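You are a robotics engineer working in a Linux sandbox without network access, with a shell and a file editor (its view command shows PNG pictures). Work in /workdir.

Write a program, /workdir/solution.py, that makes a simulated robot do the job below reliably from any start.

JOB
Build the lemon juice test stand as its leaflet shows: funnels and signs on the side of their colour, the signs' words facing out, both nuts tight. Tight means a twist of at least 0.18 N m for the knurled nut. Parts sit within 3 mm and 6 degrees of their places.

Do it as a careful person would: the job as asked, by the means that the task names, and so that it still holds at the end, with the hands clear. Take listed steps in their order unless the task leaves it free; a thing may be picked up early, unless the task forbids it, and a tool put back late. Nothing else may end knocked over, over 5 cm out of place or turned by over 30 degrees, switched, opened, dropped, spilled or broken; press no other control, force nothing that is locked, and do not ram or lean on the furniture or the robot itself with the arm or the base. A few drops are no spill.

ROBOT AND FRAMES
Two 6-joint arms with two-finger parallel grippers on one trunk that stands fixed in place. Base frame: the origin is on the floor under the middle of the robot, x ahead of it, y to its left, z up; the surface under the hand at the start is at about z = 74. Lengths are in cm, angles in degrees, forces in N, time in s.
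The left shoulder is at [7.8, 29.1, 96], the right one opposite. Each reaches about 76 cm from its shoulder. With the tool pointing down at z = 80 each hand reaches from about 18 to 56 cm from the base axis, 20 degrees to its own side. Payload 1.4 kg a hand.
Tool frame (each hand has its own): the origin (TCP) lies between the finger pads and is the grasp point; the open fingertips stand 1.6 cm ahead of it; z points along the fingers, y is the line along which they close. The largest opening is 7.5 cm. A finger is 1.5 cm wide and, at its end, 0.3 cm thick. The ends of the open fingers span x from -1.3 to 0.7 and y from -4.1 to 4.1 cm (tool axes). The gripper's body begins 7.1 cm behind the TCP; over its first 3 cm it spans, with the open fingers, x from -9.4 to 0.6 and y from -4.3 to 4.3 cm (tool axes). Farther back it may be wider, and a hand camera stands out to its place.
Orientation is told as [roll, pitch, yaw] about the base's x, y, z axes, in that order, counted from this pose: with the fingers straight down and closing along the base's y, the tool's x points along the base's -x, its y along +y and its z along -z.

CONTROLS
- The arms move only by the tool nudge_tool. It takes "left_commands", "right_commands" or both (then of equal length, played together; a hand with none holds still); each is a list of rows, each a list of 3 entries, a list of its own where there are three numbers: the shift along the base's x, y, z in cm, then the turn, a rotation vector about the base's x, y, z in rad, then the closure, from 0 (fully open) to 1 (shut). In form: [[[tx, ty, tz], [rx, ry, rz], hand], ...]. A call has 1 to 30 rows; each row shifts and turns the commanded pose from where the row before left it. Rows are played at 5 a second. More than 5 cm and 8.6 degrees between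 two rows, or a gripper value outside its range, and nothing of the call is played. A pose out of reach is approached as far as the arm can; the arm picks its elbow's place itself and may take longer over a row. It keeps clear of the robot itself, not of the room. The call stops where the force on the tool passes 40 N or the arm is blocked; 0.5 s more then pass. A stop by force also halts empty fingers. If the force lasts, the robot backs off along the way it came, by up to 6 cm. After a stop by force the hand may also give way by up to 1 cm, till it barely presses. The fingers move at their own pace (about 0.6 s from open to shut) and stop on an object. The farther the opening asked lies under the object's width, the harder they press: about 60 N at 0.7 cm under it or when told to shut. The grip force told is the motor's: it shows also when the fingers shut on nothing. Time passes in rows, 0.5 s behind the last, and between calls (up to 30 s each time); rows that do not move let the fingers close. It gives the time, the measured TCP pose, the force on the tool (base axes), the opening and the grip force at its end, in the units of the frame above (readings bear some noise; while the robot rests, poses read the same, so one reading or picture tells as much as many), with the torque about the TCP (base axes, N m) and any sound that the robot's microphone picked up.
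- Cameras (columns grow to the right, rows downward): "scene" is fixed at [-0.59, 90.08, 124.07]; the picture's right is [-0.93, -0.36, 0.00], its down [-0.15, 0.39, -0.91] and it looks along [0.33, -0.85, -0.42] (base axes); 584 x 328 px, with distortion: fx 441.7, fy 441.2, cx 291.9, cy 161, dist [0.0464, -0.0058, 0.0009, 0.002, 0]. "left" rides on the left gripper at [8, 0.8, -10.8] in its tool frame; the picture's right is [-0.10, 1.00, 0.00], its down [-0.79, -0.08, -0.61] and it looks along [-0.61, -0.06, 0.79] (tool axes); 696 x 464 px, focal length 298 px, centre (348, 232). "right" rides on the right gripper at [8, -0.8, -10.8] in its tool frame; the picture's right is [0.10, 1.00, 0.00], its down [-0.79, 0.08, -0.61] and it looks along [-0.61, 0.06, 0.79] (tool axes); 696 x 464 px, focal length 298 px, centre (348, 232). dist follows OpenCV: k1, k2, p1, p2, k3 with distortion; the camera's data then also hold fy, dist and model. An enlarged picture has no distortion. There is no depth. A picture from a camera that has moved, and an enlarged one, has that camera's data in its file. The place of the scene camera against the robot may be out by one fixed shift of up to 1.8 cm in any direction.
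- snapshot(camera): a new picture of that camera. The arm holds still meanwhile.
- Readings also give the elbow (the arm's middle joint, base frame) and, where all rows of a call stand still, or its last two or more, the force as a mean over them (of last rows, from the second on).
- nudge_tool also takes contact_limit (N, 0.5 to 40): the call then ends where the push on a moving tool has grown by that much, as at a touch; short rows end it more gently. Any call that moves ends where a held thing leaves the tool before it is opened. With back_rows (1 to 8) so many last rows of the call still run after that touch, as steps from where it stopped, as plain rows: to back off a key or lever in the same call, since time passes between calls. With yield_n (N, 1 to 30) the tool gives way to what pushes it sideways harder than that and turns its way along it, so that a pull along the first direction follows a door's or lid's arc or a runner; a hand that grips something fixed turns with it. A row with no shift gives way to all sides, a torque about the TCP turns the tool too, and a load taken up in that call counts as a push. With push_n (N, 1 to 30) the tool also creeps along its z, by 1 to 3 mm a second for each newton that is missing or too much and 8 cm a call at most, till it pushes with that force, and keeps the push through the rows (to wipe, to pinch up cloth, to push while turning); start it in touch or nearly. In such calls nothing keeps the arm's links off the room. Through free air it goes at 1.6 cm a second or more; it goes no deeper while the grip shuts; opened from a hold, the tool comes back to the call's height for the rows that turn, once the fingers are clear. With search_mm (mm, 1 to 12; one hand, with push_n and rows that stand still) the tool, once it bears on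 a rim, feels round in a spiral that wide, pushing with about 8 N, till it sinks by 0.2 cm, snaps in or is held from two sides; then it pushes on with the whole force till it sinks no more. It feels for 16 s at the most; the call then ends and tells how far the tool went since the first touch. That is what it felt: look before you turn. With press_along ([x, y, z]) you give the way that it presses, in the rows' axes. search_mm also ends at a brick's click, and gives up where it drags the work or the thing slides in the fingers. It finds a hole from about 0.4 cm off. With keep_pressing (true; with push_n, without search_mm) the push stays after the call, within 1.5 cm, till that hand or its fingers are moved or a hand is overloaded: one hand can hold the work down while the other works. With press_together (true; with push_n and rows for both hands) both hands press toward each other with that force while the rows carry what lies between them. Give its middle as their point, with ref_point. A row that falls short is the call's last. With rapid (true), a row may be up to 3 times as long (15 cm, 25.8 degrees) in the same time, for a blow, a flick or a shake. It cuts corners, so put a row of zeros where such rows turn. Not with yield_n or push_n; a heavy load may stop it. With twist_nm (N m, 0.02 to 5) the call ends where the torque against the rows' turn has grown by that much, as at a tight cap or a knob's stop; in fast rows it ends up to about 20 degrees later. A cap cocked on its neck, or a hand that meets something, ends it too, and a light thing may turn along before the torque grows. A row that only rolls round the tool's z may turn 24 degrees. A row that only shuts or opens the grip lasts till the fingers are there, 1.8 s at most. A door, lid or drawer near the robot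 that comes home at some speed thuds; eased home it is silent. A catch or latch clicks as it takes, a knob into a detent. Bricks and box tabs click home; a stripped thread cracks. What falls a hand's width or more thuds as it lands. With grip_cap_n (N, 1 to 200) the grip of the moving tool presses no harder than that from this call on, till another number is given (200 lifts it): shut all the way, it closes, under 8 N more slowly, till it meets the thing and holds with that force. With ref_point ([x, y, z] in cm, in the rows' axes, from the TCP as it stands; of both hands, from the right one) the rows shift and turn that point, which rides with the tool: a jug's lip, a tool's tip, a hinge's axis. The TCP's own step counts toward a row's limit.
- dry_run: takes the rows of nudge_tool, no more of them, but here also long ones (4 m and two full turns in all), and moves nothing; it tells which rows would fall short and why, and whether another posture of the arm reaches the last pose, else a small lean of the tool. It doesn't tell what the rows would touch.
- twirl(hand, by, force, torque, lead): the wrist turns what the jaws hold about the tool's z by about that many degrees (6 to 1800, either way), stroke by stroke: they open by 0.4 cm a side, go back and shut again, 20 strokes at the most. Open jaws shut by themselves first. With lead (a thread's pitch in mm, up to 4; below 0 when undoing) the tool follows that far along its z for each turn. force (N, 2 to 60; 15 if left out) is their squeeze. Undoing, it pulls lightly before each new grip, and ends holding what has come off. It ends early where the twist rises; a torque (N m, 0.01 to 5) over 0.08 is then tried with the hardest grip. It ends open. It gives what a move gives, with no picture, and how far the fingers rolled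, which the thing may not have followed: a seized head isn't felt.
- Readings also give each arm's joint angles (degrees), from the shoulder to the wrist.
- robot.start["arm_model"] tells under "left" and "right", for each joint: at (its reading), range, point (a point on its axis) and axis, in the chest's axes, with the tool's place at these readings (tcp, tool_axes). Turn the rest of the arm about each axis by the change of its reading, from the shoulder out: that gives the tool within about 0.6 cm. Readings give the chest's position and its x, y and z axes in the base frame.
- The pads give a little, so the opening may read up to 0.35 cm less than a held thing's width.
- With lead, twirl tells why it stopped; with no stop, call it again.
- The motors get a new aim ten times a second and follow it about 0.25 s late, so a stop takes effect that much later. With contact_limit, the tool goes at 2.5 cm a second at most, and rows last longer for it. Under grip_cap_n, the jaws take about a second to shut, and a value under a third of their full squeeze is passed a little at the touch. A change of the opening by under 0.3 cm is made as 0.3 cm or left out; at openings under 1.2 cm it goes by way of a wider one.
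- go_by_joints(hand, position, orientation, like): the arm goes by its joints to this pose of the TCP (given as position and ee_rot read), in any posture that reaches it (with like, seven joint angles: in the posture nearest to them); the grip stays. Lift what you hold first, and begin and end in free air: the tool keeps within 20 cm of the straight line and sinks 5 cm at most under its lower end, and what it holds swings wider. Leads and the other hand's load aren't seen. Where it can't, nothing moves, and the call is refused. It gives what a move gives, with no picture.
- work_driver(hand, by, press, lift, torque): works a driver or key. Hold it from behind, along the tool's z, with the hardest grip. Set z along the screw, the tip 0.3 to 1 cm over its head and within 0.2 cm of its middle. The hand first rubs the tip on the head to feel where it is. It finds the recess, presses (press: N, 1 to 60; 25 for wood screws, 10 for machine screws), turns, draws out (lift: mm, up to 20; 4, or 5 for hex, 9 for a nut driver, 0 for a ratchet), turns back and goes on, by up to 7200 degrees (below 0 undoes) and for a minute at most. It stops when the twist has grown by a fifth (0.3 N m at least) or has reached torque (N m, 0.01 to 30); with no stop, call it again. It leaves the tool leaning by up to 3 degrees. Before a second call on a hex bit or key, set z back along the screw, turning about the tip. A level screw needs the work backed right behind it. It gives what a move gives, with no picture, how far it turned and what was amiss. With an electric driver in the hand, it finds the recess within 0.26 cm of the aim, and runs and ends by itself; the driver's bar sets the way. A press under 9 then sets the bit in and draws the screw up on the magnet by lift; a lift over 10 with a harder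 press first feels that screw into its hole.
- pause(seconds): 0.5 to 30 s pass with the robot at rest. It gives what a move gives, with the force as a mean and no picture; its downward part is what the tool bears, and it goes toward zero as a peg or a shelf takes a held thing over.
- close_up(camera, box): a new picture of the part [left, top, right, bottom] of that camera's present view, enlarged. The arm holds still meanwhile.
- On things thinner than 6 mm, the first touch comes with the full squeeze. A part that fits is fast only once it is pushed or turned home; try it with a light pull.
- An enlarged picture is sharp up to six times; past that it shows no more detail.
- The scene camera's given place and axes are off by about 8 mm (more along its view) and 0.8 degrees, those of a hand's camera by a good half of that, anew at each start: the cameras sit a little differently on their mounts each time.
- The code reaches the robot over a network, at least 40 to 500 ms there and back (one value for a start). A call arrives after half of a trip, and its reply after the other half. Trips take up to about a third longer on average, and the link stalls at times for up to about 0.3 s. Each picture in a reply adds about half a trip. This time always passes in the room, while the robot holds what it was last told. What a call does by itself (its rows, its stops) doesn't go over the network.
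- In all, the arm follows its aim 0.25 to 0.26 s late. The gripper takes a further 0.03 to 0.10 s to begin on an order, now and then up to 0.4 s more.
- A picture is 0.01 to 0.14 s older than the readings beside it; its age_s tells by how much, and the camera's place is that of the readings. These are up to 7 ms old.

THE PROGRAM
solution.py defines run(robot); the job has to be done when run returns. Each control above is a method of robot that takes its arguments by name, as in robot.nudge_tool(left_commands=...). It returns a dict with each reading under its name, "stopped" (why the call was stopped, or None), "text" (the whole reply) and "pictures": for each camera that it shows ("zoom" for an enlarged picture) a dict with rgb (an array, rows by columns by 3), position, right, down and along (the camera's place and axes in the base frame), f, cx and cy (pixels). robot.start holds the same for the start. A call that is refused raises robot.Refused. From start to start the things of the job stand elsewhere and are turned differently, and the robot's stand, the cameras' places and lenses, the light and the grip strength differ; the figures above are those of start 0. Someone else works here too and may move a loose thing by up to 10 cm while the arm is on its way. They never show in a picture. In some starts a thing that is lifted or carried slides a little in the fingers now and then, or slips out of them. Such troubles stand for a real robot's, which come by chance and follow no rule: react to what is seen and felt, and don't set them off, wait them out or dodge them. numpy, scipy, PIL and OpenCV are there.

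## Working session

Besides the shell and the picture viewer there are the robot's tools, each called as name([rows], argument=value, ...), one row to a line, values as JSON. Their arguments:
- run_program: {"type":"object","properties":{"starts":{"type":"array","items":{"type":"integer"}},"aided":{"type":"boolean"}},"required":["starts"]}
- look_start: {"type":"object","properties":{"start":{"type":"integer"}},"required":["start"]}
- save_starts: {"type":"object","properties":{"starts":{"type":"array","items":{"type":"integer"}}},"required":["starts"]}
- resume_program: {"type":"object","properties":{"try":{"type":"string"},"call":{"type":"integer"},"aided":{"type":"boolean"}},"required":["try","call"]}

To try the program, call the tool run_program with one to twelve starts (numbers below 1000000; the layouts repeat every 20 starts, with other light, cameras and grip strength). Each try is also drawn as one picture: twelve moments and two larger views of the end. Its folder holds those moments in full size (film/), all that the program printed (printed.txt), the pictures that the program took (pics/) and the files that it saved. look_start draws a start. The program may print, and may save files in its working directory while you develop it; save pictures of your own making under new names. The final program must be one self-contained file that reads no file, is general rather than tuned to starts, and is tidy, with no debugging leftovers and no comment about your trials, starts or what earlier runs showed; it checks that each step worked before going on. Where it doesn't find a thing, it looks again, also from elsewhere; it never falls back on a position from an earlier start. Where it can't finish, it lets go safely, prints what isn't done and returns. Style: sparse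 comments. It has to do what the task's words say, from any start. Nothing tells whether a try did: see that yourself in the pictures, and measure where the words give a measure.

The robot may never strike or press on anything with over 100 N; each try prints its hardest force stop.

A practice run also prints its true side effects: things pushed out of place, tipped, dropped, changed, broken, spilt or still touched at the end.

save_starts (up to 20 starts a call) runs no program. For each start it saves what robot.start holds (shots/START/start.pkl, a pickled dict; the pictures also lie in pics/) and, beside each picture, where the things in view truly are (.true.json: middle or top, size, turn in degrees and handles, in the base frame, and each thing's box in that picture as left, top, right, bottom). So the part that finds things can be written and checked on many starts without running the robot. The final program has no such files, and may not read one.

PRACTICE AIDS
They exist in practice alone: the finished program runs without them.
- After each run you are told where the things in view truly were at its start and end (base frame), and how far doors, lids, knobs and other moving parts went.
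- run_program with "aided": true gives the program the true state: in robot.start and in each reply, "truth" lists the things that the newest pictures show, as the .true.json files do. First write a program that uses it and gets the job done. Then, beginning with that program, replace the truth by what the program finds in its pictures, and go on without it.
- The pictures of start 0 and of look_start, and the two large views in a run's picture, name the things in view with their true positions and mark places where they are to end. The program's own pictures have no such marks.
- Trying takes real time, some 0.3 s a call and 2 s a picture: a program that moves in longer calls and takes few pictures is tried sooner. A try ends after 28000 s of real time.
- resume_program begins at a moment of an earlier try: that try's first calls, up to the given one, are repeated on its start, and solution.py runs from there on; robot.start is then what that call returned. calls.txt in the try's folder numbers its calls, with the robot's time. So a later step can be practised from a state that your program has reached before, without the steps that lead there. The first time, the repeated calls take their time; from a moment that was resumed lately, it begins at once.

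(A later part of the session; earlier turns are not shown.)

```bash
cd /workdir && cat src/e_room.py src/f_calib.py src/g_find.py
```

```text
# ---------------------------------------------------------------- keeping clear of things

PLATFORM = block((-30, 14.5), (-42, 42), (60, 91))
TIP_ALLOWANCE = 0.8
TRAVEL_GAP = 2.5


class Room:
    """What is known to stand where, and ways for an arm through it."""

    def __init__(self, robot):
        self.robot = robot
        self.arms = [Arm(robot, "left"), Arm(robot, "right")]
        self.parts = []
        self.fixtures = [(block((18, 100), (-70, 70), (60, 89)), np.eye(4))]

    def other(self, arm):
        return self.arms[arm is self.arms[0]]

    def solids(self, without=()):
        held = [arm.load[0] for arm in self.arms if arm.load]
        return [s for p in self.parts if p not in without and p not in held for s in p.solids()]

    @staticmethod
    def balls(arm, q, opening, load=None):
        elbow, pitch, wrist, tool = (shift(*arm.errors[6:9]) @ T for T in chain(arm.side, q + arm.errors[:6]))
        hand = hand_balls(arm.side, opening)
        t = np.linspace(0, 1, 5)[:, None]
        links = elbow[:, None, :3, 3] * (1 - t) + pitch[:, None, :3, 3] * t
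        centres = [apply(tool, hand[:, :3]), links, wrist[:, None, :3, 3]]
        radii = [hand[:, 3] - TIP_ALLOWANCE * hand[:, 4], np.full(6, 4.2)]
        if load:
            part, held = load
            centres.append(apply(tool @ held, part.shape.skin))
            radii.append(np.zeros(len(part.shape.skin)))
        return np.concatenate(centres, 1), np.concatenate(radii)

    def clearance(self, arm, q, opening, load=None, without=(), extra=(), partner=False):
        """For each posture the least gap to anything, counted up to 4 cm."""
        centres, radii = self.balls(arm, np.atleast_2d(q), opening, load)
        gap = np.minimum(centres[..., 2] - TABLE - radii, 4)
        radii = np.broadcast_to(radii, gap.shape)
        for solid, T in self.solids(without) + self.fixtures + [(PLATFORM, np.eye(4))] + list(extra):
            near = norm(centres - apply(T, solid.middle)) < solid.radius + radii + 4
            if near.any():
                gap[near] = np.minimum(gap[near], solid.distance(apply(inv(T), centres[near])) - radii[near])
        gap = gap.min(1)
        if partner:
            mate = self.other(arm)
            there, sizes = self.balls(mate, mate.q[None], mate.opening, mate.load)
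            apart = norm(centres[:, ::3, None] - there[0, ::2]) - radii[:, ::3, None] - sizes[::2]
            gap = np.minimum(gap, apart.min((1, 2)) - 3)
        return gap

    def lifted(self, arm, q, height):
        """The posture about so much higher, drawn back as far as reach demands."""
        T = arm.tool_at(q)
        back = np.radians(q[0])
        ways = arm.joints(shift(*-np.outer([np.cos(back), np.sin(back)], np.arange(0, 20, 2)), height) @ T)
        good = leeway(ways) > 1
        return ways[good.argmax()] if good.any() else None

    def route(self, arm, goal):
        def gaps(q):
            return self.clearance(arm, q, arm.opening, arm.load, partner=True)

        def detours():
            heights = (3, 6, 10, 15, 21)
            ups = [[[]] + [[q] for q in (self.lifted(arm, end, h) for h in heights) if q is not None]
                   for end in (arm.q, goal)]
            plain = [(a, b) for a in ups[0] for b in ups[1]]
            yield sorted((a + b for a, b in plain), key=length)
            rng = np.random.default_rng(1)
            places = shift(*rng.uniform([24, -10, 94], [46, 42, 112], (400, 3)).T * [[1], [arm.side], [1]])
            vias = arm.joints(places @ pointing(rng.uniform(-60, 60, 400), rng.uniform(0, 45, 400)))
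            vias = vias[leeway(vias) > 2]
            vias = vias[gaps(vias) > TRAVEL_GAP]
            picks = [plain[i] for i in rng.integers(len(plain), size=len(vias))]
            yield sorted((a + [via] + b for via, (a, b) in zip(vias, picks)), key=length)

        def length(vias):
            return np.abs(np.diff([arm.q, *vias, goal], axis=0)).max(1).sum()

        ends = gaps(np.array([arm.q, goal]))
        for group in detours():
            for vias in group:
                corners = np.array([arm.q, *vias, goal])
                q = np.vstack([np.linspace(a, b, int(np.abs(b - a).max() / 2) + 2) for a, b in zip(corners, corners[1:])])
                s = np.r_[0, np.cumsum(norm(np.diff(arm.tool_at(q)[:, :3, 3], axis=0)))]
                need = np.minimum(np.minimum(ends[0] + 0.2 * s, ends[1] + 0.2 * (s[-1] - s)), TRAVEL_GAP) - 0.3
                if (gaps(q[::4]) > need[::4]).all() and (gaps(q) > need).all():
                    return corners[1:]
        raise NoWay("no free way for the arm")

    def travel(self, arm, goal):
        if np.abs(goal - arm.q).max() > 0.5:
            reply = arm.follow(self.route(arm, goal), 2.4 if arm.load else 3.0)
            if reply["stopped"]:
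                raise Trouble(reply["stopped"])

    def park(self, arm):
        goal = arm.joints(shift(27, 37 * arm.side, 105) @ pointing(0, 5))
        if np.abs(goal - arm.q).max() > 4:
            self.travel(arm, goal)

    def look(self, arm, points=None):
        """A picture; with points, an enlarged one of the region they span."""
        hands = [s for a in self.arms for s in hand_solids(a.tool, a.width)]
        box = None
        if points is not None:
            seen = apply(inv(arm.tool @ arm.camera_mount()), points)
            uv = seen[:, :2] / np.maximum(seen[:, 2:], 1) * 298 + [348, 232]
            half = np.clip((np.ptp(uv, axis=0) / [1.5, 1]).max() / 2 + 12, 42, 232) * np.array([1.5, 1])
            middle = np.clip((uv.min(0) + uv.max(0)) / 2, half, [696, 464] - half)
            if half[1] < 200:
                box = [int(round(v)) for v in (*(middle - half), *(middle + half))]
        if box is None:
            return View(self.robot.snapshot(camera=arm.name)["pictures"][arm.name], arm, hands)
        return View(self.robot.close_up(camera=arm.name, box=box)["pictures"]["zoom"], arm, hands)

    def viewpoints(self, arm, point, distances, count=1500, tilts=(-8, 48), partner=False):
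        """Free postures whose camera has the point in the clear upper part of its picture."""
        rng = np.random.default_rng(0)
        bearing = np.degrees(np.arctan2(point[1] - 30 * arm.side, point[0] - 6))
        R = pointing(bearing + rng.uniform(-65, 65, count), rng.uniform(*tilts, count))
        R = R @ turn(X, rng.uniform(-15, 15, count))
        ray = turn(Y, rng.uniform(-14, 14, count)) @ turn(X, rng.uniform(17, 25, count))
        seen = (R @ arm.camera_mount() @ ray @ shift(z=rng.uniform(*distances, count)))[:, :3, 3]
        q = arm.joints(shift(*(point - seen).T) @ R)
        q = q[(leeway(q) > 3) & (np.abs(q[:, 0]) < 85) & (q[:, 1] > -40)]
        return q[self.clearance(arm, q, arm.opening, arm.load, partner=partner) > TRAVEL_GAP] if len(q) else q

    def watch(self, arm, targets, distances, tilts, across=None, hidden_by=()):
        """Brings an arm to where its camera sees most of the edges of the targets, each (shape, pose)."""
        mate = self.other(arm)
        middle = np.mean([apply(pose, shape.edges[:, :3]).mean(0) for shape, pose in targets], 0)
        q = self.viewpoints(arm, middle, distances, 4000, tilts, partner=True)
        sight = (arm.tool_at(q) @ arm.mount)[:, :3, 3] - middle
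        steep = sight[:, 2] > 0.45 * norm(sight)
        q = q[steep if across is None else steep & (np.abs(sight @ across) < 0.7 * norm(sight[:, :2]))][:150]
        solids = list(hidden_by) + hand_solids(mate.tool, mate.width) + [(s, T) for shape, T in targets for s in shape.solids]
        worth = []
        for tool in arm.tool_at(q):
            eye = Eye(tool @ arm.camera_mount())
            blockers = solids + hand_solids(tool, arm.opening)
            seen = [eye.inside(eye.project(P), 12) & eye.sees(P, blockers, -0.1)
                    for P in (apply(pose, shape.edges[::3, :3]) for shape, pose in targets)]
            worth.append(np.prod([s.mean() for s in seen]) ** (2 / len(seen)) * eye.scale(middle))
        for best in np.argsort(worth)[::-1][:6]:
            try:
                return self.travel(arm, q[best])
            except NoWay:
                continue
        raise NoWay("no place to look from")
# ---------------------------------------------------------------- calibration on the slab

ERROR_SIZES = np.array([2.0] * 6 + [0.7] * 3 + [0.4] * 3 + [0.5] * 3)


def from_above(view, image, z, xs, ys):
    """The image as it lies on the level z, rows along x, and where that is in plain view."""
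    points = np.stack(np.broadcast_arrays(xs[:, None], ys[None, :], z), -1)
    uv = view.project(points)
    return sample(image, uv), view.inside(uv) & (apply(view.inverse, points)[..., 2] > 5)


def chroma(rgb):
    log = np.log(rgb.astype(np.float32) + 8)
    return np.stack([log[..., 0] - log[..., 1], log[..., 2] - log[..., 1], log[..., 1]], -1)


def slab_in(view):
    """The slab as one view shows it, found by its red and its blue ring."""
    cell = 0.3
    xs, ys = np.arange(22, 85, cell), np.arange(-35, 40, cell)
    tint, seen = from_above(view, chroma(view.smooth()), TABLE + SLAB_TOP, xs, ys)
    r = cell * np.hypot(*np.mgrid[-14:15, -14:15])
    band, around = np.abs(r - 2.4) < 0.4, (r < 1.4) | ((r > 3.3) & (r < 4))
    kernel = (band / band.sum() - around / around.sum()).astype(np.float32)
    peaks = []
    for strength in (tint[..., 0], tint[..., 1] - tint[..., 0]):
        score = cv2.filter2D(strength, -1, kernel) * ndimage.binary_erosion(seen, iterations=8)
        i, j = np.nonzero((score == ndimage.maximum_filter(score, 13)) & (score > 0.08))
        peaks.append([(score[a, b], np.array([xs[a], ys[b]])) for a, b in zip(i, j)])
    pairs = [(min(s, t), red, blue) for (s, red), (t, blue) in itertools.product(*peaks)
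             if abs(norm(red - blue) - 2 * RING_X) < 1.6]
    for _, red, blue in sorted(pairs, key=lambda pair: -pair[0])[:3]:
        yaw = np.degrees(np.arctan2(*(red - blue)[::-1]))
        guess = standing(*(red + blue) / 2, TABLE, yaw) @ shift(y=-ROW_Y)
        sight = guess[:3, 3] - view.eye
        spread = np.diag([0.25, 0.25, 0.25, 2.5, 2.5, 1.5])
        spread[:3, 2] = sight * 0.05
        fit = Fit(SHAPES["slab"], guess, spread, [view])
        if fit.match > 0.55 and fit.count > 170:
            return fit
    return None


def fingers_in(views):
    """The tool's pose in its camera, from the fingertips in the mean of several pictures."""
    first = views[0]
    arm = first.arm
    picture = dict(rgb=np.mean([v.rgb for v in views], 0), f=first.f, cx=first.centre[0] + 0.5, cy=first.centre[1] + 0.5)
    view = View(picture, arm, [])
    view.set_pose(arm.mount)
    shape = Shape([PALM], [finger_edges(FULL_OPENING)], None)
    fit = Fit(shape, np.eye(4), spread_in(arm.mount, np.eye(4), ERROR_SIZES[9:]), [view])
    return inv(arm.mount) @ fit.pose if fit.match > 0.5 else None


def calibrate(arms, sightings, fingers):
    """Sets the arms' errors so that all sightings agree on one level slab, and returns its pose."""
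    def slab_by(view, seen, errors):
        return view.arm.tool_at(view.posture, errors) @ view.arm.camera_mount(errors) @ seen

    def residuals(x):
        errors = dict(zip(arms, x[3:].reshape(2, 15)))
        slab = standing(x[0], x[1], TABLE, x[2])
        found = np.array([slab_by(view, seen, errors[view.arm]) for view, seen in sightings])
        out = [(step_to(slab, found) / [0.08, 0.08, 0.08, 0.3, 0.3, 0.15]).ravel()]
        for arm in arms:
            out.append(errors[arm] / ERROR_SIZES)
            if fingers.get(arm) is not None:
                tips = shift(z=1.0)
                out.append(step_to(tips, arm.camera_mount(errors[arm]) @ fingers[arm] @ tips) / [0.03, 0.03, 0.03, 1, 1.5, 0.3])
        return np.concatenate(out)

    first = slab_by(*sightings[0], sightings[0][0].arm.errors)
    x = np.r_[first[:2, 3], yaw_of(first), arms[0].errors, arms[1].errors]
    x = least_squares(residuals, least_squares(residuals, x).x, loss="soft_l1", f_scale=2).x
    for arm, errors in zip(arms, x[3:].reshape(2, 15)):
        arm.errors = errors
    return standing(x[0], x[1], TABLE, x[2])


def telling_postures(room, arm, slab, count):
    """Views of the slab that tell most about the arm's errors, in a short order."""
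    q = room.viewpoints(arm, apply(slab, [0, 0, SLAB_TOP]), (30, 56), 6000)
    q = q[(np.abs(q[:, 0]) < 65) & (q[:, 1] > -15)]
    cameras = arm.tool_at(q) @ arm.camera_mount()
    ends = apply(inv(cameras) @ slab, grid((-14.8, 14.8), (-6, 6), [SLAB_TOP]))
    uv = ends[..., :2] / ends[..., 2:]
    good = (np.abs(uv) < [1.05, 0.7]).all((1, 2)) & (uv[..., 1].max(1) < -0.05) & (uv[..., 1].min(1) > -0.68)
    good &= cameras[:, 2, 3] - TABLE > 0.5 * norm(cameras[:, :3, 3] - slab[:3, 3])
    q, seen = q[good], inv(cameras[good]) @ slab
    if not len(q):
        return []
    slopes = [step_to(slab, arm.tool_at(q, e) @ arm.camera_mount(e) @ seen) for e in arm.errors + np.diag(ERROR_SIZES) / 10]
    J = np.stack(slopes, -1) * 10 / np.array([0.08, 0.08, 0.08, 0.3, 0.3, 0.15])[:, None]
    gains, known, chosen = np.swapaxes(J, 1, 2) @ J, np.eye(15), []
    for _ in range(count):
        best = np.linalg.slogdet(known + gains)[1].argmax()
        known = known + gains[best]
        gains[np.abs(q - q[best]).max(1) < 12] = 0
        chosen.append(q[best])
    return sorted(chosen, key=lambda posture: posture[5])


# ---------------------------------------------------------------- finding things by colour

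ANY = 9.0
# Ranges of log red/green, log blue/green and log green, each less that of the table's wood.
COLOURS = dict(
    table=((-0.05, 0.07), (-0.12, 0.07), (-ANY, ANY)),
    red=((0.35, ANY), (-0.15, ANY), (-ANY, ANY)),
    blue=((-ANY, -0.3), (0.45, ANY), (-ANY, ANY)),
    cone=((-ANY, -0.03), (-ANY, -0.4), (-ANY, ANY)),
    nut=((-0.12, 0.45), (-ANY, -0.14), (-ANY, ANY)),
    bridge=((0.03, 0.26), (0.02, 0.28), (-1.3, -0.15)),
    post=((0.08, 0.32), (-0.12, 0.24), (-ANY, -0.5)),
    sieve=((-0.27, -0.1), (0.2, 0.45), (-0.9, ANY)),
    slab=((-0.27, -0.1), (0.2, 0.45), (-0.9, ANY)),
    glass=((-0.24, -0.025), (0.05, 0.4), (-0.8, ANY)))
RACK_SIGNS, RACK_POSTS = (4.4, -3.15, 1.4), (3.6, 2.65, 0.4)


def likeness(tint, colour):
    low, high = np.array(COLOURS[colour], np.float32).T
    return np.clip(0.5 + (np.minimum(tint - low, high - tint) / np.float32([0.03, 0.04, 0.2])).min(-1), 0, 1)


def wood_of(views):
    points = grid(np.arange(36, 62, 1.5), np.arange(-42, 52, 1.5), [TABLE])
    tints = []
    for view in views:
        uv = view.project(points)
        tints.append(chroma(sample(view.rgb, uv[view.inside(uv) & view.sees(points, view.hands, 0.5)])))
    return np.median(np.vstack(tints), 0)


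def uncovered(view, solids, area=None):
    """1 where the picture shows none of the solids, none of the hands and nothing beyond the area."""
    mask = np.ones(view.rgb.shape[:2], np.uint8)
    if area:
        v, u = np.indices(mask.shape)
        rays = np.dstack([u - view.centre[0], v - view.centre[1], np.full(u.shape, view.f)]) @ view.pose[:3, :3].T
        x, y, _ = (view.eye + rays * (TABLE - view.eye[2]) / np.minimum(rays[..., 2:], -1)).transpose(2, 0, 1)
        mask[(x < area[0]) | (x > area[1]) | (y < area[2]) | (y > area[3])] = 0
    for solid, T in view.hands + solids:
        corners = apply(T, solid.corners)
        if apply(view.inverse, corners)[:, 2].max() > 1:
            cv2.fillConvexPoly(mask, cv2.convexHull(view.project(corners).round().astype(np.int32)), 0)
    mask[[0, -1]] = mask[:, [0, -1]] = 0
    return cv2.erode(mask, np.ones((5, 5))).astype(np.float32)


class Poll:
    """Asks the views that have a point in sight whether they see a colour there."""

    def __init__(self, views, colour, solids, area=None):
        self.views, self.maps = views, []
        for view in views:
            mask = uncovered(view, solids, area)
            self.maps.append(np.dstack([likeness(chroma(view.smooth()) - view.arm.wood, colour) * mask, mask]))

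    def __call__(self, points):
        """The share of the views that do, and the number of views."""
        both = sum(sample(m, np.clip(v.project(points), -9, 999)) for v, m in zip(self.views, self.maps))
        return both[..., 0] / (both[..., 1] + 0.05), both[..., 1]

    def share(self, points):
        share, seen = self(points)
        return (share * seen).sum() / seen.sum() if seen.sum() >= 3 else np.nan


def peaks(poll, spots, area, solids, count, apart):
    """The likeliest places (score, x, y) in an area for a thing with these spots of colour."""
    xs, ys = np.arange(area[0], area[1], 0.5), np.arange(area[2], area[3], 0.5)
    cells = grid(xs, ys, [TABLE])
    likely = poll(cells[:, None] + spots[::len(spots) // 3 + 1])[0].mean(1) > 0.15
    score = np.zeros(len(cells))
    if likely.any():
        share, seen = poll(cells[likely, None] + spots)
        score[likely] = (share.mean(1) - 0.5 * share.std(1)) * (seen.mean(1) > 0.7)
    for solid, T in solids:
        score[solid.distance(apply(inv(T), cells + [0, 0, 1])) < 0.6] = 0
    score = ndimage.gaussian_filter(score.reshape(len(xs), len(ys)), 1).ravel()
    found = []
    for _ in range(count):
        near = norm(cells - cells[score.argmax()]) < apart
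        top = np.maximum(score - 0.85 * score.max(), 0) * near + 1e-12
        found.append((score.max(), *(top @ cells[:, :2] / top.sum())))
        score[near] = 0
    return found


def best_views(views, shape, pose, solids, count):
    def worth(view):
        points = apply(pose, shape.edges[::3, :3])
        seen = view.inside(view.project(points)) & view.sees(points, view.hands + solids)
        return seen.mean() ** 3 * view.scale(pose[:3, 3])
    return sorted(views, key=worth, reverse=True)[:count]


def tab_yaw(poll, pose):
    yaws = np.arange(0, 360, 3.0)
    tab = grid((-0.4, 0.4), (-5.0, -5.8), [4.9])
    share, body = (poll(apply(standing(*pose[:3, 3], yaws), tab * [wide, 1, 1]))[0] for wide in (1, 4))
    return yaws[ndimage.gaussian_filter1d(share.mean(1) - 0.4 * body.mean(1), 1.5, mode="wrap").argmax()]


def find_bridge(views, area, solids):
    xs, ys = np.arange(area[0], area[1], 0.4), np.arange(area[2], area[3], 0.4)
    cells = grid(xs, ys, [TABLE + BRIDGE_TOP])
    share, _ = Poll(views, "bridge", solids)(cells)
    labels, count = ndimage.label(ndimage.binary_opening(share.reshape(len(xs), len(ys)) > 0.5, iterations=2))
    labels, _ = ndimage.label(ndimage.binary_dilation(labels, iterations=5))
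    inside = labels.ravel() * (share > 0.5)
    if not count or np.bincount(inside)[1:].max() < 300:
        return None
    points = cells[inside == np.bincount(inside)[1:].argmax() + 1, :2]
    middle, size, angle = cv2.minAreaRect(points.astype(np.float32))
    guess = standing(*middle, TABLE, angle + 90 * (size[1] > size[0]))
    fit = Fit(SHAPES["bridge"], guess, [0.5, 0.5, 0.05, 0, 0, 2], best_views(views, SHAPES["bridge"], guess, solids, 3), solids)
    return fit.pose if fit.match > 0.25 else None


def find_rack(views, area, solids):
    spots = grid([0], (-1.5, 0, 1.5), (3.0, 5.6))
    found = [peaks(Poll(views, colour, solids), spots, area, solids, 3, 5) for colour in ("red", "blue")]
    best = None
    for red, blue in itertools.product(*found):
        between = np.subtract(blue[1:], red[1:])
        if min(red[0], blue[0]) > 0.15 and abs(norm(between) - 2 * RACK_SIGNS[0]) < 2.5:
            guess = standing(*np.add(red[1:], blue[1:]) / 2, TABLE, np.degrees(np.arctan2(*between[::-1])))
            guess = guess @ shift(y=-RACK_SIGNS[1])
            shape = joined(("rack", np.zeros(3)), *((kind, T[:3, 3]) for kind, _, T in rack_seats()))
            fit = Fit(shape, guess, [0.6, 0.8, 0.05, 0, 0, 5], best_views(views, shape, guess, solids, 4), solids)
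            if fit.match > (best.match if best else 0.2):
                best = fit
    return best and best.pose


def rack_seats():
    return [(kind, colour, shift(s * x, y, z))
            for kind, colours, (x, y, z) in (("sign", ("red", "blue"), RACK_SIGNS), ("post", (None, None), RACK_POSTS))
            for s, colour in zip((-1, 1), colours)]


def find_table(views, slab):
    """The table's bounds (front, back, right, left), and solids for the walls and the leaflet."""
    xs, ys = np.arange(10, 115, 0.5), np.arange(-80, 85, 0.5)
    share, seen = Poll(views, "table", [])(grid(xs, ys, [TABLE]))
    share, seen = share.reshape(len(xs), len(ys)), seen.reshape(len(xs), len(ys))
    wood = ndimage.binary_opening(share > 0.45, iterations=2)
    rows, columns = xs[wood.sum(1) > 50], ys[wood.sum(0) > 30]
    bounds = rows.min(), rows.max(), columns.min(), columns.max()
    walls = [block((14, 130), (bounds[2] - 30, bounds[2]), (60, 170)), block((14, 130), (bounds[3], bounds[3] + 30), (60, 170))]
    behind = xs > apply(slab, SHAPES["slab"].solids[0].corners)[:, 0].max() + 5
    paper, _ = Poll(views, "slab", [])(grid(xs, ys, [TABLE]))
    paper = (paper.reshape(share.shape) > 0.5) & behind[:, None] & (xs < bounds[1] - 6)[:, None]
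    paper &= (ys > bounds[2] + 6) & (ys < bounds[3] - 6)
    labels, count = ndimage.label(ndimage.binary_opening(ndimage.binary_closing(paper, iterations=2), iterations=7))
    if count:
        i, j = np.nonzero(labels == np.bincount(labels.ravel())[1:].argmax() + 1)
        front = xs[i] < xs[i].min() + 13
        foot = cv2.convexHull(np.float32([xs[i], ys[j]]).T[front])[:, 0]
        walls.append(Solid([(x + dx, y, z) for x, y in foot for dx, z in ((-0.5, 72), (7, 106), (14, 72))]))
    return bounds, [(wall, np.eye(4)) for wall in walls]


def find_loose(views, part, area, table, solids, count=1):
    """Poses at which upright parts like this one stand on the table."""
    shape, poses = part.shape, []
    poll = Poll(views, part.colour, solids, table if part.kind == "glass" else None)
    for score, x, y in peaks(poll, shape.spots, area, solids, count + 2, 1.6 * shape.radius):
        guess = standing(x, y)
        if part.kind == "funnel":
            guess = standing(x, y, TABLE, tab_yaw(poll, guess))
        spread = [0.35, 0.35, 0.03, 0, 0, 4 * (part.kind == "funnel")]
        fit = Fit(shape, guess, spread, best_views(views, shape, guess, solids, 3), solids)
        if score > 0.35:
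            poses.append((score + fit.match, fit.pose))
    return [pose for _, pose in sorted(poses, key=lambda found: -found[0])[:count]]
```

```bash
cd /workdir && cat src/h_plan.py src/i_survey.py src/j_hands.py
```

```text
# ---------------------------------------------------------------- choosing grasps

TILTS = (-30, -15, 0, 7, 14, 21, 28, 35, 42, 49, 56)
BACK_OFF = 4.0


class Grasp:
    """A tool pose in a part's frame, the opening to come with, and the width between the pads."""

    def __init__(self, pose, opening, width, cost=0.0):
        self.pose, self.opening, self.width, self.cost = pose, opening, width, cost


def pinch(x, y, tips, depth, heading, tilt):
    """The tool pose with the fingertips down at the height tips, and their last stretch centred on x, y."""
    face = grid(np.arange(-3, 0.61, 0.05), [0], np.arange(-1, 1.61, 0.05))
    face = apply(pointing(0, tilt), face[face[:, 0] >= finger_back(face[:, 2])])
    low = face[:, 2].min()
    ahead = face[face[:, 2] < low + depth, 0].mean() if tilt else 0.0
    return standing(x, y, tips, heading) @ shift(-ahead, 0, -low) @ pointing(0, tilt)


def make_grasps():
    def family(places, tips, depth, opening, width, cost=0.0, tilts=TILTS):
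        level = {tilt: pinch(0, 0, tips, depth, 0, tilt) for tilt in tilts}
        return [Grasp(standing(x, y, 0, heading) @ level[tilt], opening, width, cost)
                for x, y, heading in places for tilt in tilts]

    def centred(step, first=0):
        return [(0, 0, heading) for heading in range(first, 360, step)]

    rim = [(4.08 * np.sin(np.radians(a)), -4.08 * np.cos(np.radians(a)), a + side)
           for a in range(45, 316, 15) for side in (0, 180)]
    return dict(
        sign=family(centred(180, 90), 2.3, 1.8, 7.5, 5.6) + family(centred(180), 2.7, 1.8, 2.2, 0.4, 1.0),
        glass=family(centred(15), 4.8, 1.8, 6.4, 4.3),
        post=family(centred(90), 7.5, 1.8, 3.8, 1.8),
        bridge=family(centred(180), 0.25, 0.9, 7.2, 5.6),
        nut=family(centred(15), 0.3, 1.2, 4.4, 2.55),
        funnel=family(rim, 4.25, 1.1, 2.2, 0.45),
        sieve=family(centred(90), 1.6, 1.4, 3.2, 1.36),
        cone=family(centred(15), 0.8, 1.2, 6.4, 4.45))


GRASPS = make_grasps()


def effort(arm, tools, lift):
    """How awkward it is to take or leave a thing with these tool poses; inf where it can't be done."""
    q = arm.joints(tools)
    room = leeway(q)
    able = room > 1
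    for there in (shift(z=lift) @ tools[able], tools[able] @ shift(z=-BACK_OFF)):
        room[able] = np.minimum(room[able], leeway(arm.joints(there)))
    tilt = 180 - lean_of(tools)
    cost = 4 / np.maximum(room, 1) + (tilt / 50) ** 2 + (q[..., 4] / 60) ** 2 + (q[..., 5] / 150) ** 2 + (q[..., 0] / 90) ** 4
    return np.where(room > 1.5, cost, np.inf)


def plan(room, part, goals, stops=(), lift=3.0, fussy=None, shunned=()):
    """The easiest series of (arm, grasp, pose) that takes a part to one of the goals, by way of stops if need be.

    fussy adds a cost to the tool poses at the goals."""
    grasps = GRASPS[part.kind]
    held, own = np.array([g.pose for g in grasps]), np.array([g.cost for g in grasps])
    poses = np.array([part.pose, *goals, *stops])
    ends, cost = slice(1, 1 + len(goals)), np.full((len(poses), 2, len(grasps)), np.inf)

    def rate(nodes):
        for a, arm in enumerate(room.arms):
            cost[nodes, a] = effort(arm, poses[nodes, None] @ held, lift) + own / 2

    def cheapest(legs):
        reached, trail = np.r_[0.0, np.full(len(poses) - 1, np.inf)], []
        flat = cost.reshape(len(poses), -1)
        for _ in range(legs):
            lifted = reached[:, None] + flat
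            source = lifted.argmin(0)
            arrived = lifted.min(0) + flat
            trail.append((source, arrived.argmin(1)))
            reached = arrived.min(1)
            goal = reached[ends].argmin() + 1
            total, node, path = reached[goal], goal, []
            reached[:ends.stop] = np.inf
        for source, choice in trail[::-1]:
            path.insert(0, (source[choice[node]], *divmod(choice[node], len(grasps)), node))
            node = path[0][0]
        return total + 3.0 * legs, path

    checked = set()

    def clear(node, a):
        """Strikes the grasps that would touch something there; tells if that was known already."""
        if (node, a) in checked:
            return True
        checked.add((node, a))
        arm = room.arms[a]
        for opening in {g.opening for g in grasps}:
            which = np.flatnonzero(np.isfinite(cost[node, a]) & [g.opening == opening for g in grasps])
            for before, after in ((np.eye(4), np.eye(4)), (np.eye(4), shift(z=-BACK_OFF)), (shift(z=lift), np.eye(4))):
                if len(which):
                    gap = room.clearance(arm, arm.joints(before @ poses[node] @ held[which] @ after), opening, without=[part])
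                    cost[node, a, which[gap < 0.85]] = np.inf
                    which = which[gap >= 0.85]
        return False

    def search(most):
        while True:
            total, path = min((cheapest(legs) for legs in range(1, most + 1)), key=lambda found: found[0])
            if not np.isfinite(total) or all([clear(n, a) for start, a, _, end in path for n in (start, end)]):
                return total, path

    rate(slice(0, ends.stop))
    if fussy:
        cost[ends] += fussy(poses[ends, None] @ held)[:, None]
    for arm, grasp in shunned:
        cost[0, room.arms.index(arm), grasps.index(grasp)] += 2
    total, path = search(1)
    if total > 8 and len(stops):
        rate(slice(ends.stop, None))
        total, path = search(3)
    if not np.isfinite(total):
        raise Trouble("no grasp gets it there")
    return [(room.arms[a], grasps[g], poses[end]) for _, a, g, end in path]


def turned(pose, period, step=15):
    return [pose @ turn(Z, angle) for angle in np.arange(0, 360, period or step)]


def free_poses(room, part, margin=2.2, keep_out=(), count=14):
    """Free places on the table for a part, well spread, in many headings."""
    front, _, right, left = room.table
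    places = grid(np.arange(max(front, 22), 60, 1.5), np.arange(right, left, 1.5), [TABLE])
    yaws = np.arange(0, 360, 15) + yaw_of(part.pose)
    long = part.kind == "bridge"
    outline = grid(np.arange(-14, 15, 2), (-2.8, 0, 2.8), [0]) if long else ring(part.shape.radius, 0, 12)
    outline = np.vstack([outline, np.zeros(3)])
    poses = standing(*places.T[:, :, None], yaws[:12] if long else yaws[:1]).reshape(-1, 4, 4)
    points = apply(poses, outline)
    gap = np.minimum(points[..., 0] - front + 1.0, np.minimum(points[..., 1] - right, left - points[..., 1]) - 3).min(1)
    for solid, T in room.solids([part]) + room.fixtures + list(keep_out):
        points[..., 2] = np.clip(apply(T, solid.corners)[:, 2].mean(), TABLE, TABLE + 5)
        gap = np.minimum(gap, solid.distance(apply(inv(T), points)).min(1))
    poses, gap = poses[gap > margin], gap[gap > margin]
    worth = np.minimum(gap, 5) - 0.15 * np.abs(poses[:, 0, 3] - 35) - 0.06 * np.abs(poses[:, 1, 3])
    found = []
    while len(found) < count * (4 if long else 1) and np.isfinite(worth).any():
        found.append(poses[worth.argmax()])
        d = step_to(found[-1], poses)
        worth[(norm(d[:, :2]) < 6) & (np.abs(d[:, 5]) < 20)] = -np.inf
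    return [T for pose in found for T in turned(pose, 180 * long)]
# ---------------------------------------------------------------- the first look round

LOOSE = (("funnel", "red", 1), ("funnel", "blue", 1), ("cone", None, 2), ("sieve", None, 2), ("nut", None, 2), ("glass", None, 2))


def look_from(room, x, y, z, tilt):
    """Both hands go to a place high over the table, mirrored, and take a picture."""
    send({arm: arm.with_lead(arm.timed([arm.joints(shift(x, y * arm.side, z) @ pointing(0, tilt))], 3)) for arm in room.arms})
    return [room.look(arm) for arm in room.arms]


def calibrate_on_slab(room):
    views, sightings = [], []

    def add(view):
        views.append(view)
        fit = slab_in(view)
        if fit:
            sightings.append((view, view.inverse @ fit.pose))

    for count, place in enumerate(((25, 27, 107, 0), (33, 25, 109, 25), (30, 18, 108, 12), (36, 20, 104, 20))):
        if count < 2 or len(sightings) < 2:
            for view in look_from(room, *place):
                add(view)
    if not sightings:
        raise Trouble("the slab is nowhere to be seen")
    slab = calibrate(room.arms, sightings, {})
    room.fixtures.append((block((slab[0, 3] + 4, 120), (-70, 70), (60, 108)), np.eye(4)))
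    for arm in room.arms:
        room.park(room.other(arm))
        for q in telling_postures(room, arm, slab, 7):
            room.travel(arm, q)
            add(room.look(arm))
    room.park(room.arms[1])
    own = {arm: [view for view in views if view.arm is arm] for arm in room.arms}
    slab = calibrate(room.arms, sightings, {arm: fingers_in(own[arm]) for arm in room.arms})
    say('calibrated', len(sightings), slab[:2, 3], yaw_of(slab), [a.errors for a in room.arms]) #dev
    for view in views:
        tool = view.arm.tool_at(view.posture)
        view.set_pose(tool @ view.arm.camera_mount())
        view.hands = hand_solids(tool, FULL_OPENING)
    for arm in room.arms:
        arm.wood = wood_of(own[arm])
    return slab, views


def take_stock(room, slab, views):
    """Lists the parts that the views show; tells if those are all."""
    room.table, fixtures = find_table(views, slab)
    front, back, right, left = room.table
    area, top = (front + 0.5, min(back, front + 58), right + 1, left - 1), (front + 1, back - 1, right + 1, left - 1)
    room.parts, leaflet = [Part("slab", slab)], fixtures[2:]
    bridge = find_bridge(views, area, room.solids())
    if bridge is not None:
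        room.parts.append(Part("bridge", bridge))
    for kind, colour, count in LOOSE:
        if kind == "sieve":
            rack = find_rack(views, area, room.solids() + leaflet)
            if rack is not None:
                room.parts += [Part("rack", rack)] + [Part(k, rack @ T, c) for k, c, T in rack_seats()]
        poses = find_loose(views, Part(kind, None, colour), area, top, room.solids() + leaflet, count)
        room.parts += [Part(kind, pose, colour) for pose in poses]
    return fixtures, len(room.parts) == 17


def survey(room):
    slab, views = calibrate_on_slab(room)
    rounds = (((-24, 18, 100, 0), (-24, 40, 100, 0), (-14, 38, 102, 14)), ((-30, 30, 102, -10), (-12, 20, 104, 25), (-10, 42, 104, 35)))
    for places in rounds:
        for ahead, y, z, tilt in places:
            views += look_from(room, np.clip(slab[0, 3] + ahead, 25, 42), y, z, tilt)
        fixtures, complete = take_stock(room, slab, views)
        if complete:
            break
    room.fixtures = fixtures
    say('stock', np.array(room.table), [(p.name, p.pose[:2, 3], round(float(yaw_of(p.pose)))) for p in room.parts]) #dev
# ---------------------------------------------------------------- taking and placing

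GRIP_FORCE = dict(sign=25, glass=14, post=30, bridge=30, nut=25, funnel=30, sieve=25, cone=20)
# How far a part is inside what takes it.
DEPTH = dict(sign=1.0, glass=0.7, post=1.6, bridge=2.2, nut=0.4, funnel=2.0, sieve=1.0, cone=2.5)


def corners_of(part, pose=None):
    return apply(part.pose if pose is None else pose, np.vstack([s.corners for s in part.shape.solids]))


def in_the_way(room, *parts):
    held = [s for arm in room.arms if arm.load and arm.load[0] not in parts for s in arm.load[0].solids(arm.tool @ arm.load[1])]
    return room.solids(parts) + held


def fit_standing(room, part, views, sideways=0.3, turning=1.5):
    spread = [sideways, sideways, 0.12, 0.4, 0.4, turning if part.shape.period else 0]
    fit = Fit(part.shape, upright(part.pose), spread, views, in_the_way(room, part))
    say('    see', part.name, round(fit.match, 2), round(fit.weakest, 2), fit.count, step_to(part.pose, fit.pose)) #dev
    return fit


def fit_held(room, arm, views, looseness=1.0):
    part, held = arm.load
    tool = arm.tool
    sigmas = np.array([0.12, 0.04, 0.12, 0.8, 2.0, 0.8]) * looseness
    fit = Fit(part.shape, tool @ held, spread_in(tool, tool @ held, sigmas), views, in_the_way(room, part))
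    say('    held', part.name, round(fit.match, 2), round(fit.weakest, 2), fit.count, step_to(held, inv(tool) @ fit.pose)) #dev
    if fit.good:
        arm.load = part, inv(tool) @ fit.pose
    return fit if fit.good or looseness > 2 else fit_held(room, arm, views, 3.0)


def find_again(room, arm, part):
    """Looks round the place where a part was last seen, from farther off each time."""
    x, y = part.pose[:2, 3]
    front, back, right, left = room.table
    top = front + 1, back - 1, right + 1, left - 1
    area = max(x - 15, front), min(x + 15, back), max(y - 15, right), min(y + 15, left)
    views, fixtures = [room.look(arm)], room.fixtures
    room.fixtures = fixtures + [(drum((13, 0), (13, part.shape.height)), standing(x, y))]
    try:
        q = room.viewpoints(arm, np.array([x, y, TABLE]), (28, 42))
        for bearing in (0, -40, 40):
            sight = np.array([x, y]) - (arm.tool_at(q) @ arm.mount)[:, :2, 3]
            turned_off = np.degrees(np.arctan2(sight[:, 1], sight[:, 0])) - bearing
            room.travel(arm, q[(np.abs(turned_off) + 2 * np.abs(norm(sight) - 15)).argmin()])
            views.append(room.look(arm))
    finally:
        room.fixtures = fixtures
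    solids = room.solids([part]) + fixtures[2:]
    poses = [find_bridge(views, area, solids)] if part.kind == "bridge" else find_loose(views, part, area, top, solids)
    if not poses or poses[0] is None:
        raise Trouble(f"the {part.name} is not to be found")
    part.pose = poses[0]
    say('    found again', part.pose[:2, 3]) #dev


def pick(room, arm, part, grasp):
    """Takes the part and lifts it. False if a closer look calls for another plan."""
    room.park(room.other(arm))
    arm.opening = grasp.opening
    room.travel(arm, arm.joints(part.pose @ grasp.pose @ shift(z=-BACK_OFF)))
    view = room.look(arm, np.vstack([corners_of(part, shift(d, d) @ part.pose) for d in (-0.7, 0.7)]))
    fit = fit_standing(room, part, [view], 0.4, 25 if part.kind == "sieve" else 3)
    if not fit.good:
        find_again(room, arm, part)
        return False
    change = step_to(part.pose, fit.pose)
    part.pose = upright(fit.pose)
    if abs(change[5]) > 6 or norm(change[:3]) > 1.2:
        return False
    tool = part.pose @ grasp.pose
    arm.follow(np.vstack([arm.straight(A, B) for A, B in ((arm.tool, tool @ shift(z=-3)), (tool @ shift(z=-3), tool))]), 1.0)
    say('    came', step_to(arm.tool, tool)) #dev
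    arm.trim(tool, np.eye(4), 0.08, 4)
    if abs(arm.tool[2, 3] - tool[2, 3]) > 0.12:
        arm.sink(arm.tool[2, 3] - tool[2, 3], np.eye(4))
        say('    sank', step_to(arm.tool, tool)) #dev
    held = inv(arm.tool) @ part.pose
    arm.grip(0, GRIP_FORCE[part.kind])
    say('    width', arm.width) #dev
    arm.load = part, shift(y=-(held @ grasp.pose)[1, 3]) @ held
    fit_held(room, arm, [room.look(arm, corners_of(part))])
    arm.line(shift(z=lift_for(part)) @ arm.tool)
    fit_held(room, arm, [room.look(arm, corners_of(part, arm.tool @ arm.load[1]))], 0.6)
    return True


def lift_for(part):
    return dict(sign=3.0, post=3.6).get(part.kind, max(2.5, DEPTH[part.kind] + 1.4))


def let_go(room, arm, opening):
    part, held = arm.load
    arm.relax()
    part.pose = upright(arm.tool @ held)
    arm.load = None
    arm.grip(opening)
    arm.line(arm.tool @ shift(z=-BACK_OFF))


def fit_support(room, support, views, shape=None, apart=()):
    fit = Fit(shape or support.shape, upright(support.pose), [0.25, 0.25, 0.2, 0.6, 0.6, 0.7], views,
              in_the_way(room, support, *apart))
    say('    base', support.name, round(fit.match, 2), round(fit.weakest, 2), fit.count, step_to(support.pose, fit.pose)) #dev
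    if fit.good:
        support.pose = fit.pose
    return fit


def aim(room, arm, seat, yaw):
    """Looks at the held part and its seat together; gives the pose that the part is to have."""
    part, held = arm.load
    if part.kind == "bridge":
        return aim_from_aside(room, arm, seat, yaw)
    views = [room.look(arm)] if seat.support.kind in ("slab", "bridge") else []
    views.append(room.look(arm, np.vstack([corners_of(part, arm.tool @ held), corners_of(part, seat.pose())])))
    fit_held(room, arm, views[-1:], 0.7)
    fit_support(room, seat.support, views)
    return seat.pose() @ turn(Z, yaw)


def aim_from_aside(room, arm, seat, yaw):
    """The bridge hides the posts from the hand that holds it, so the other hand looks."""
    fit_held(room, arm, [room.look(arm)], 0.7)
    part, pose = arm.load[0], arm.tool @ arm.load[1]
    posts = [seat.below("post", s) for s in (-1, 1)]
    views = [room.look(room.other(arm), points) for points in (
        np.vstack([corners_of(part, pose), corners_of(seat.support)]),
        *(apply(post.pose, ring(4, POST_TOP)) for post in posts))]
    fit_support(room, seat.support, views, SHAPES["frame"], posts)
    fit = Fit(part.shape, pose, [0.3, 0.3, 0.3, 0.8, 0.8, 0.8], views, in_the_way(room, part))
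    say('    aside', round(fit.match, 2), round(fit.weakest, 2), fit.count, step_to(pose, fit.pose)) #dev
    return (pose @ inv(fit.pose) if fit.good else np.eye(4)) @ seat.pose() @ turn(Z, yaw)


def insert(room, arm, seat, goal):
    part = arm.load[0]
    depth, yaw = DEPTH[part.kind], yaw_of(inv(seat.pose()) @ goal)
    radius, entered = part.shape.radius if part.shape.period else 0.1, min(0.4, depth / 2)

    def tool_for(height):
        return shift(z=height) @ goal @ inv(arm.load[1])

    def height():
        return (arm.tool @ arm.load[1])[2, 3] - goal[2, 3]

    room.travel(arm, arm.joints(tool_for(depth + 1.4)))
    if part.kind == "bridge":
        room.watch(room.other(arm), [(part.shape, arm.tool @ arm.load[1]), (SHAPES["frame"], seat.support.pose)], (22, 36), (30, 80), goal[:3, 0])
    goal = aim(room, arm, seat, yaw)
    for attempt in range(8):
        arm.line(tool_for(depth + 0.35), 0.8, free=not attempt)
        say('    came', step_to(goal, arm.tool @ arm.load[1])) #dev
        arm.trim(shift(z=depth) @ goal, arm.load[1], 0.07, 3, radius)
        goal = aim(room, arm, seat, yaw)
        arm.trim(shift(z=depth - 0.05) @ goal, arm.load[1], radius=radius)
        arm.sink(height() - depth + 0.6, arm.load[1])
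        say('    probe', depth, step_to(goal, arm.tool @ arm.load[1])) #dev
        if height() > depth - entered:
            arm.wiggle(2.5, arm.load[1])
            say('    wiggle', step_to(goal, arm.tool @ arm.load[1])) #dev
        if height() < depth - entered:
            arm.line(shift(z=-height() - 0.2) @ arm.tool, 0.6, free=False)
            say('    down', step_to(goal, arm.tool @ arm.load[1])) #dev
            arm.wiggle(3, arm.load[1])
        goal = aim(room, arm, seat, yaw)
        say('    seen', step_to(goal, arm.tool @ arm.load[1])) #dev
        truth(part.kind) #dev
        if height() < min(0.3, depth / 2):
            return
        arm.line(shift(z=depth + 0.8 - height()) @ arm.tool, 0.5, free=False)
    raise Trouble(f"the {part.name} does not go in")


def set_down(room, arm, pose):
    held = arm.load[1]
    room.travel(arm, arm.joints(shift(z=2.5) @ pose @ inv(held)))
    fit_held(room, arm, [room.look(arm, corners_of(arm.load[0], arm.tool @ held))], 0.7)
    arm.line(shift(z=-0.25) @ pose @ inv(arm.load[1]), 0.7, free=False)


# ---------------------------------------------------------------- the nuts

PITCH, THREAD = 0.1, 0.6


def widest_sweep(room, nut):
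    """The arm, the hold and the headings with which a nut can be turned farthest at a stroke."""
    headings, options = np.arange(-140, 141, 10.0), []
    for arm, tilt in itertools.product(room.arms, range(0, 50, 7)):
        hold = pinch(0, 0, 0.55, 1.0, 0, tilt)
        able = np.ones(len(headings), bool)
        for height in (-THREAD, 3.0):
            q = arm.joints(standing(*nut.pose[:2, 3], nut.pose[2, 3] + height, headings) @ hold)
            able &= leeway(q) > 4
        able[able] = room.clearance(arm, q[able], 3.8, without=[nut]) > 1 if able.any() else False
        labels, count = ndimage.label(able)
        for run in (headings[labels == k + 1] for k in range(count)):
            span = min(np.ptp(run), 180)
            options.append((span - 1.5 * tilt, arm, hold, run.mean() + span / 2, span))
    if not options or max(option[4] for option in options) < 30:
        raise NoWay("the nut is out of reach")
    return max(options, key=lambda option: option[0])[1:]


def swing(arm, nut, hold, start, end, speed, press=0.0, **options):
    """Swings the hand round the nut's axis; gives the heading reached and the reply."""
    headings = np.linspace(start, end, int(abs(end - start) / 4) + 2)
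    heights = nut.pose[2, 3] + np.minimum(headings - start, 0) * PITCH / 360
    path = arm.timed(arm.joints(standing(*nut.pose[:2, 3], heights, headings) @ hold)[1:], speed)
    push = np.array([arm.bracing(np.array([0, 0, -press]), np.eye(4), q) for q in path])
    reply = arm.send(arm.with_lead(path) + push, **options)
    return end + wrap(yaw_of(arm.tool @ inv(hold)) - end), reply
```

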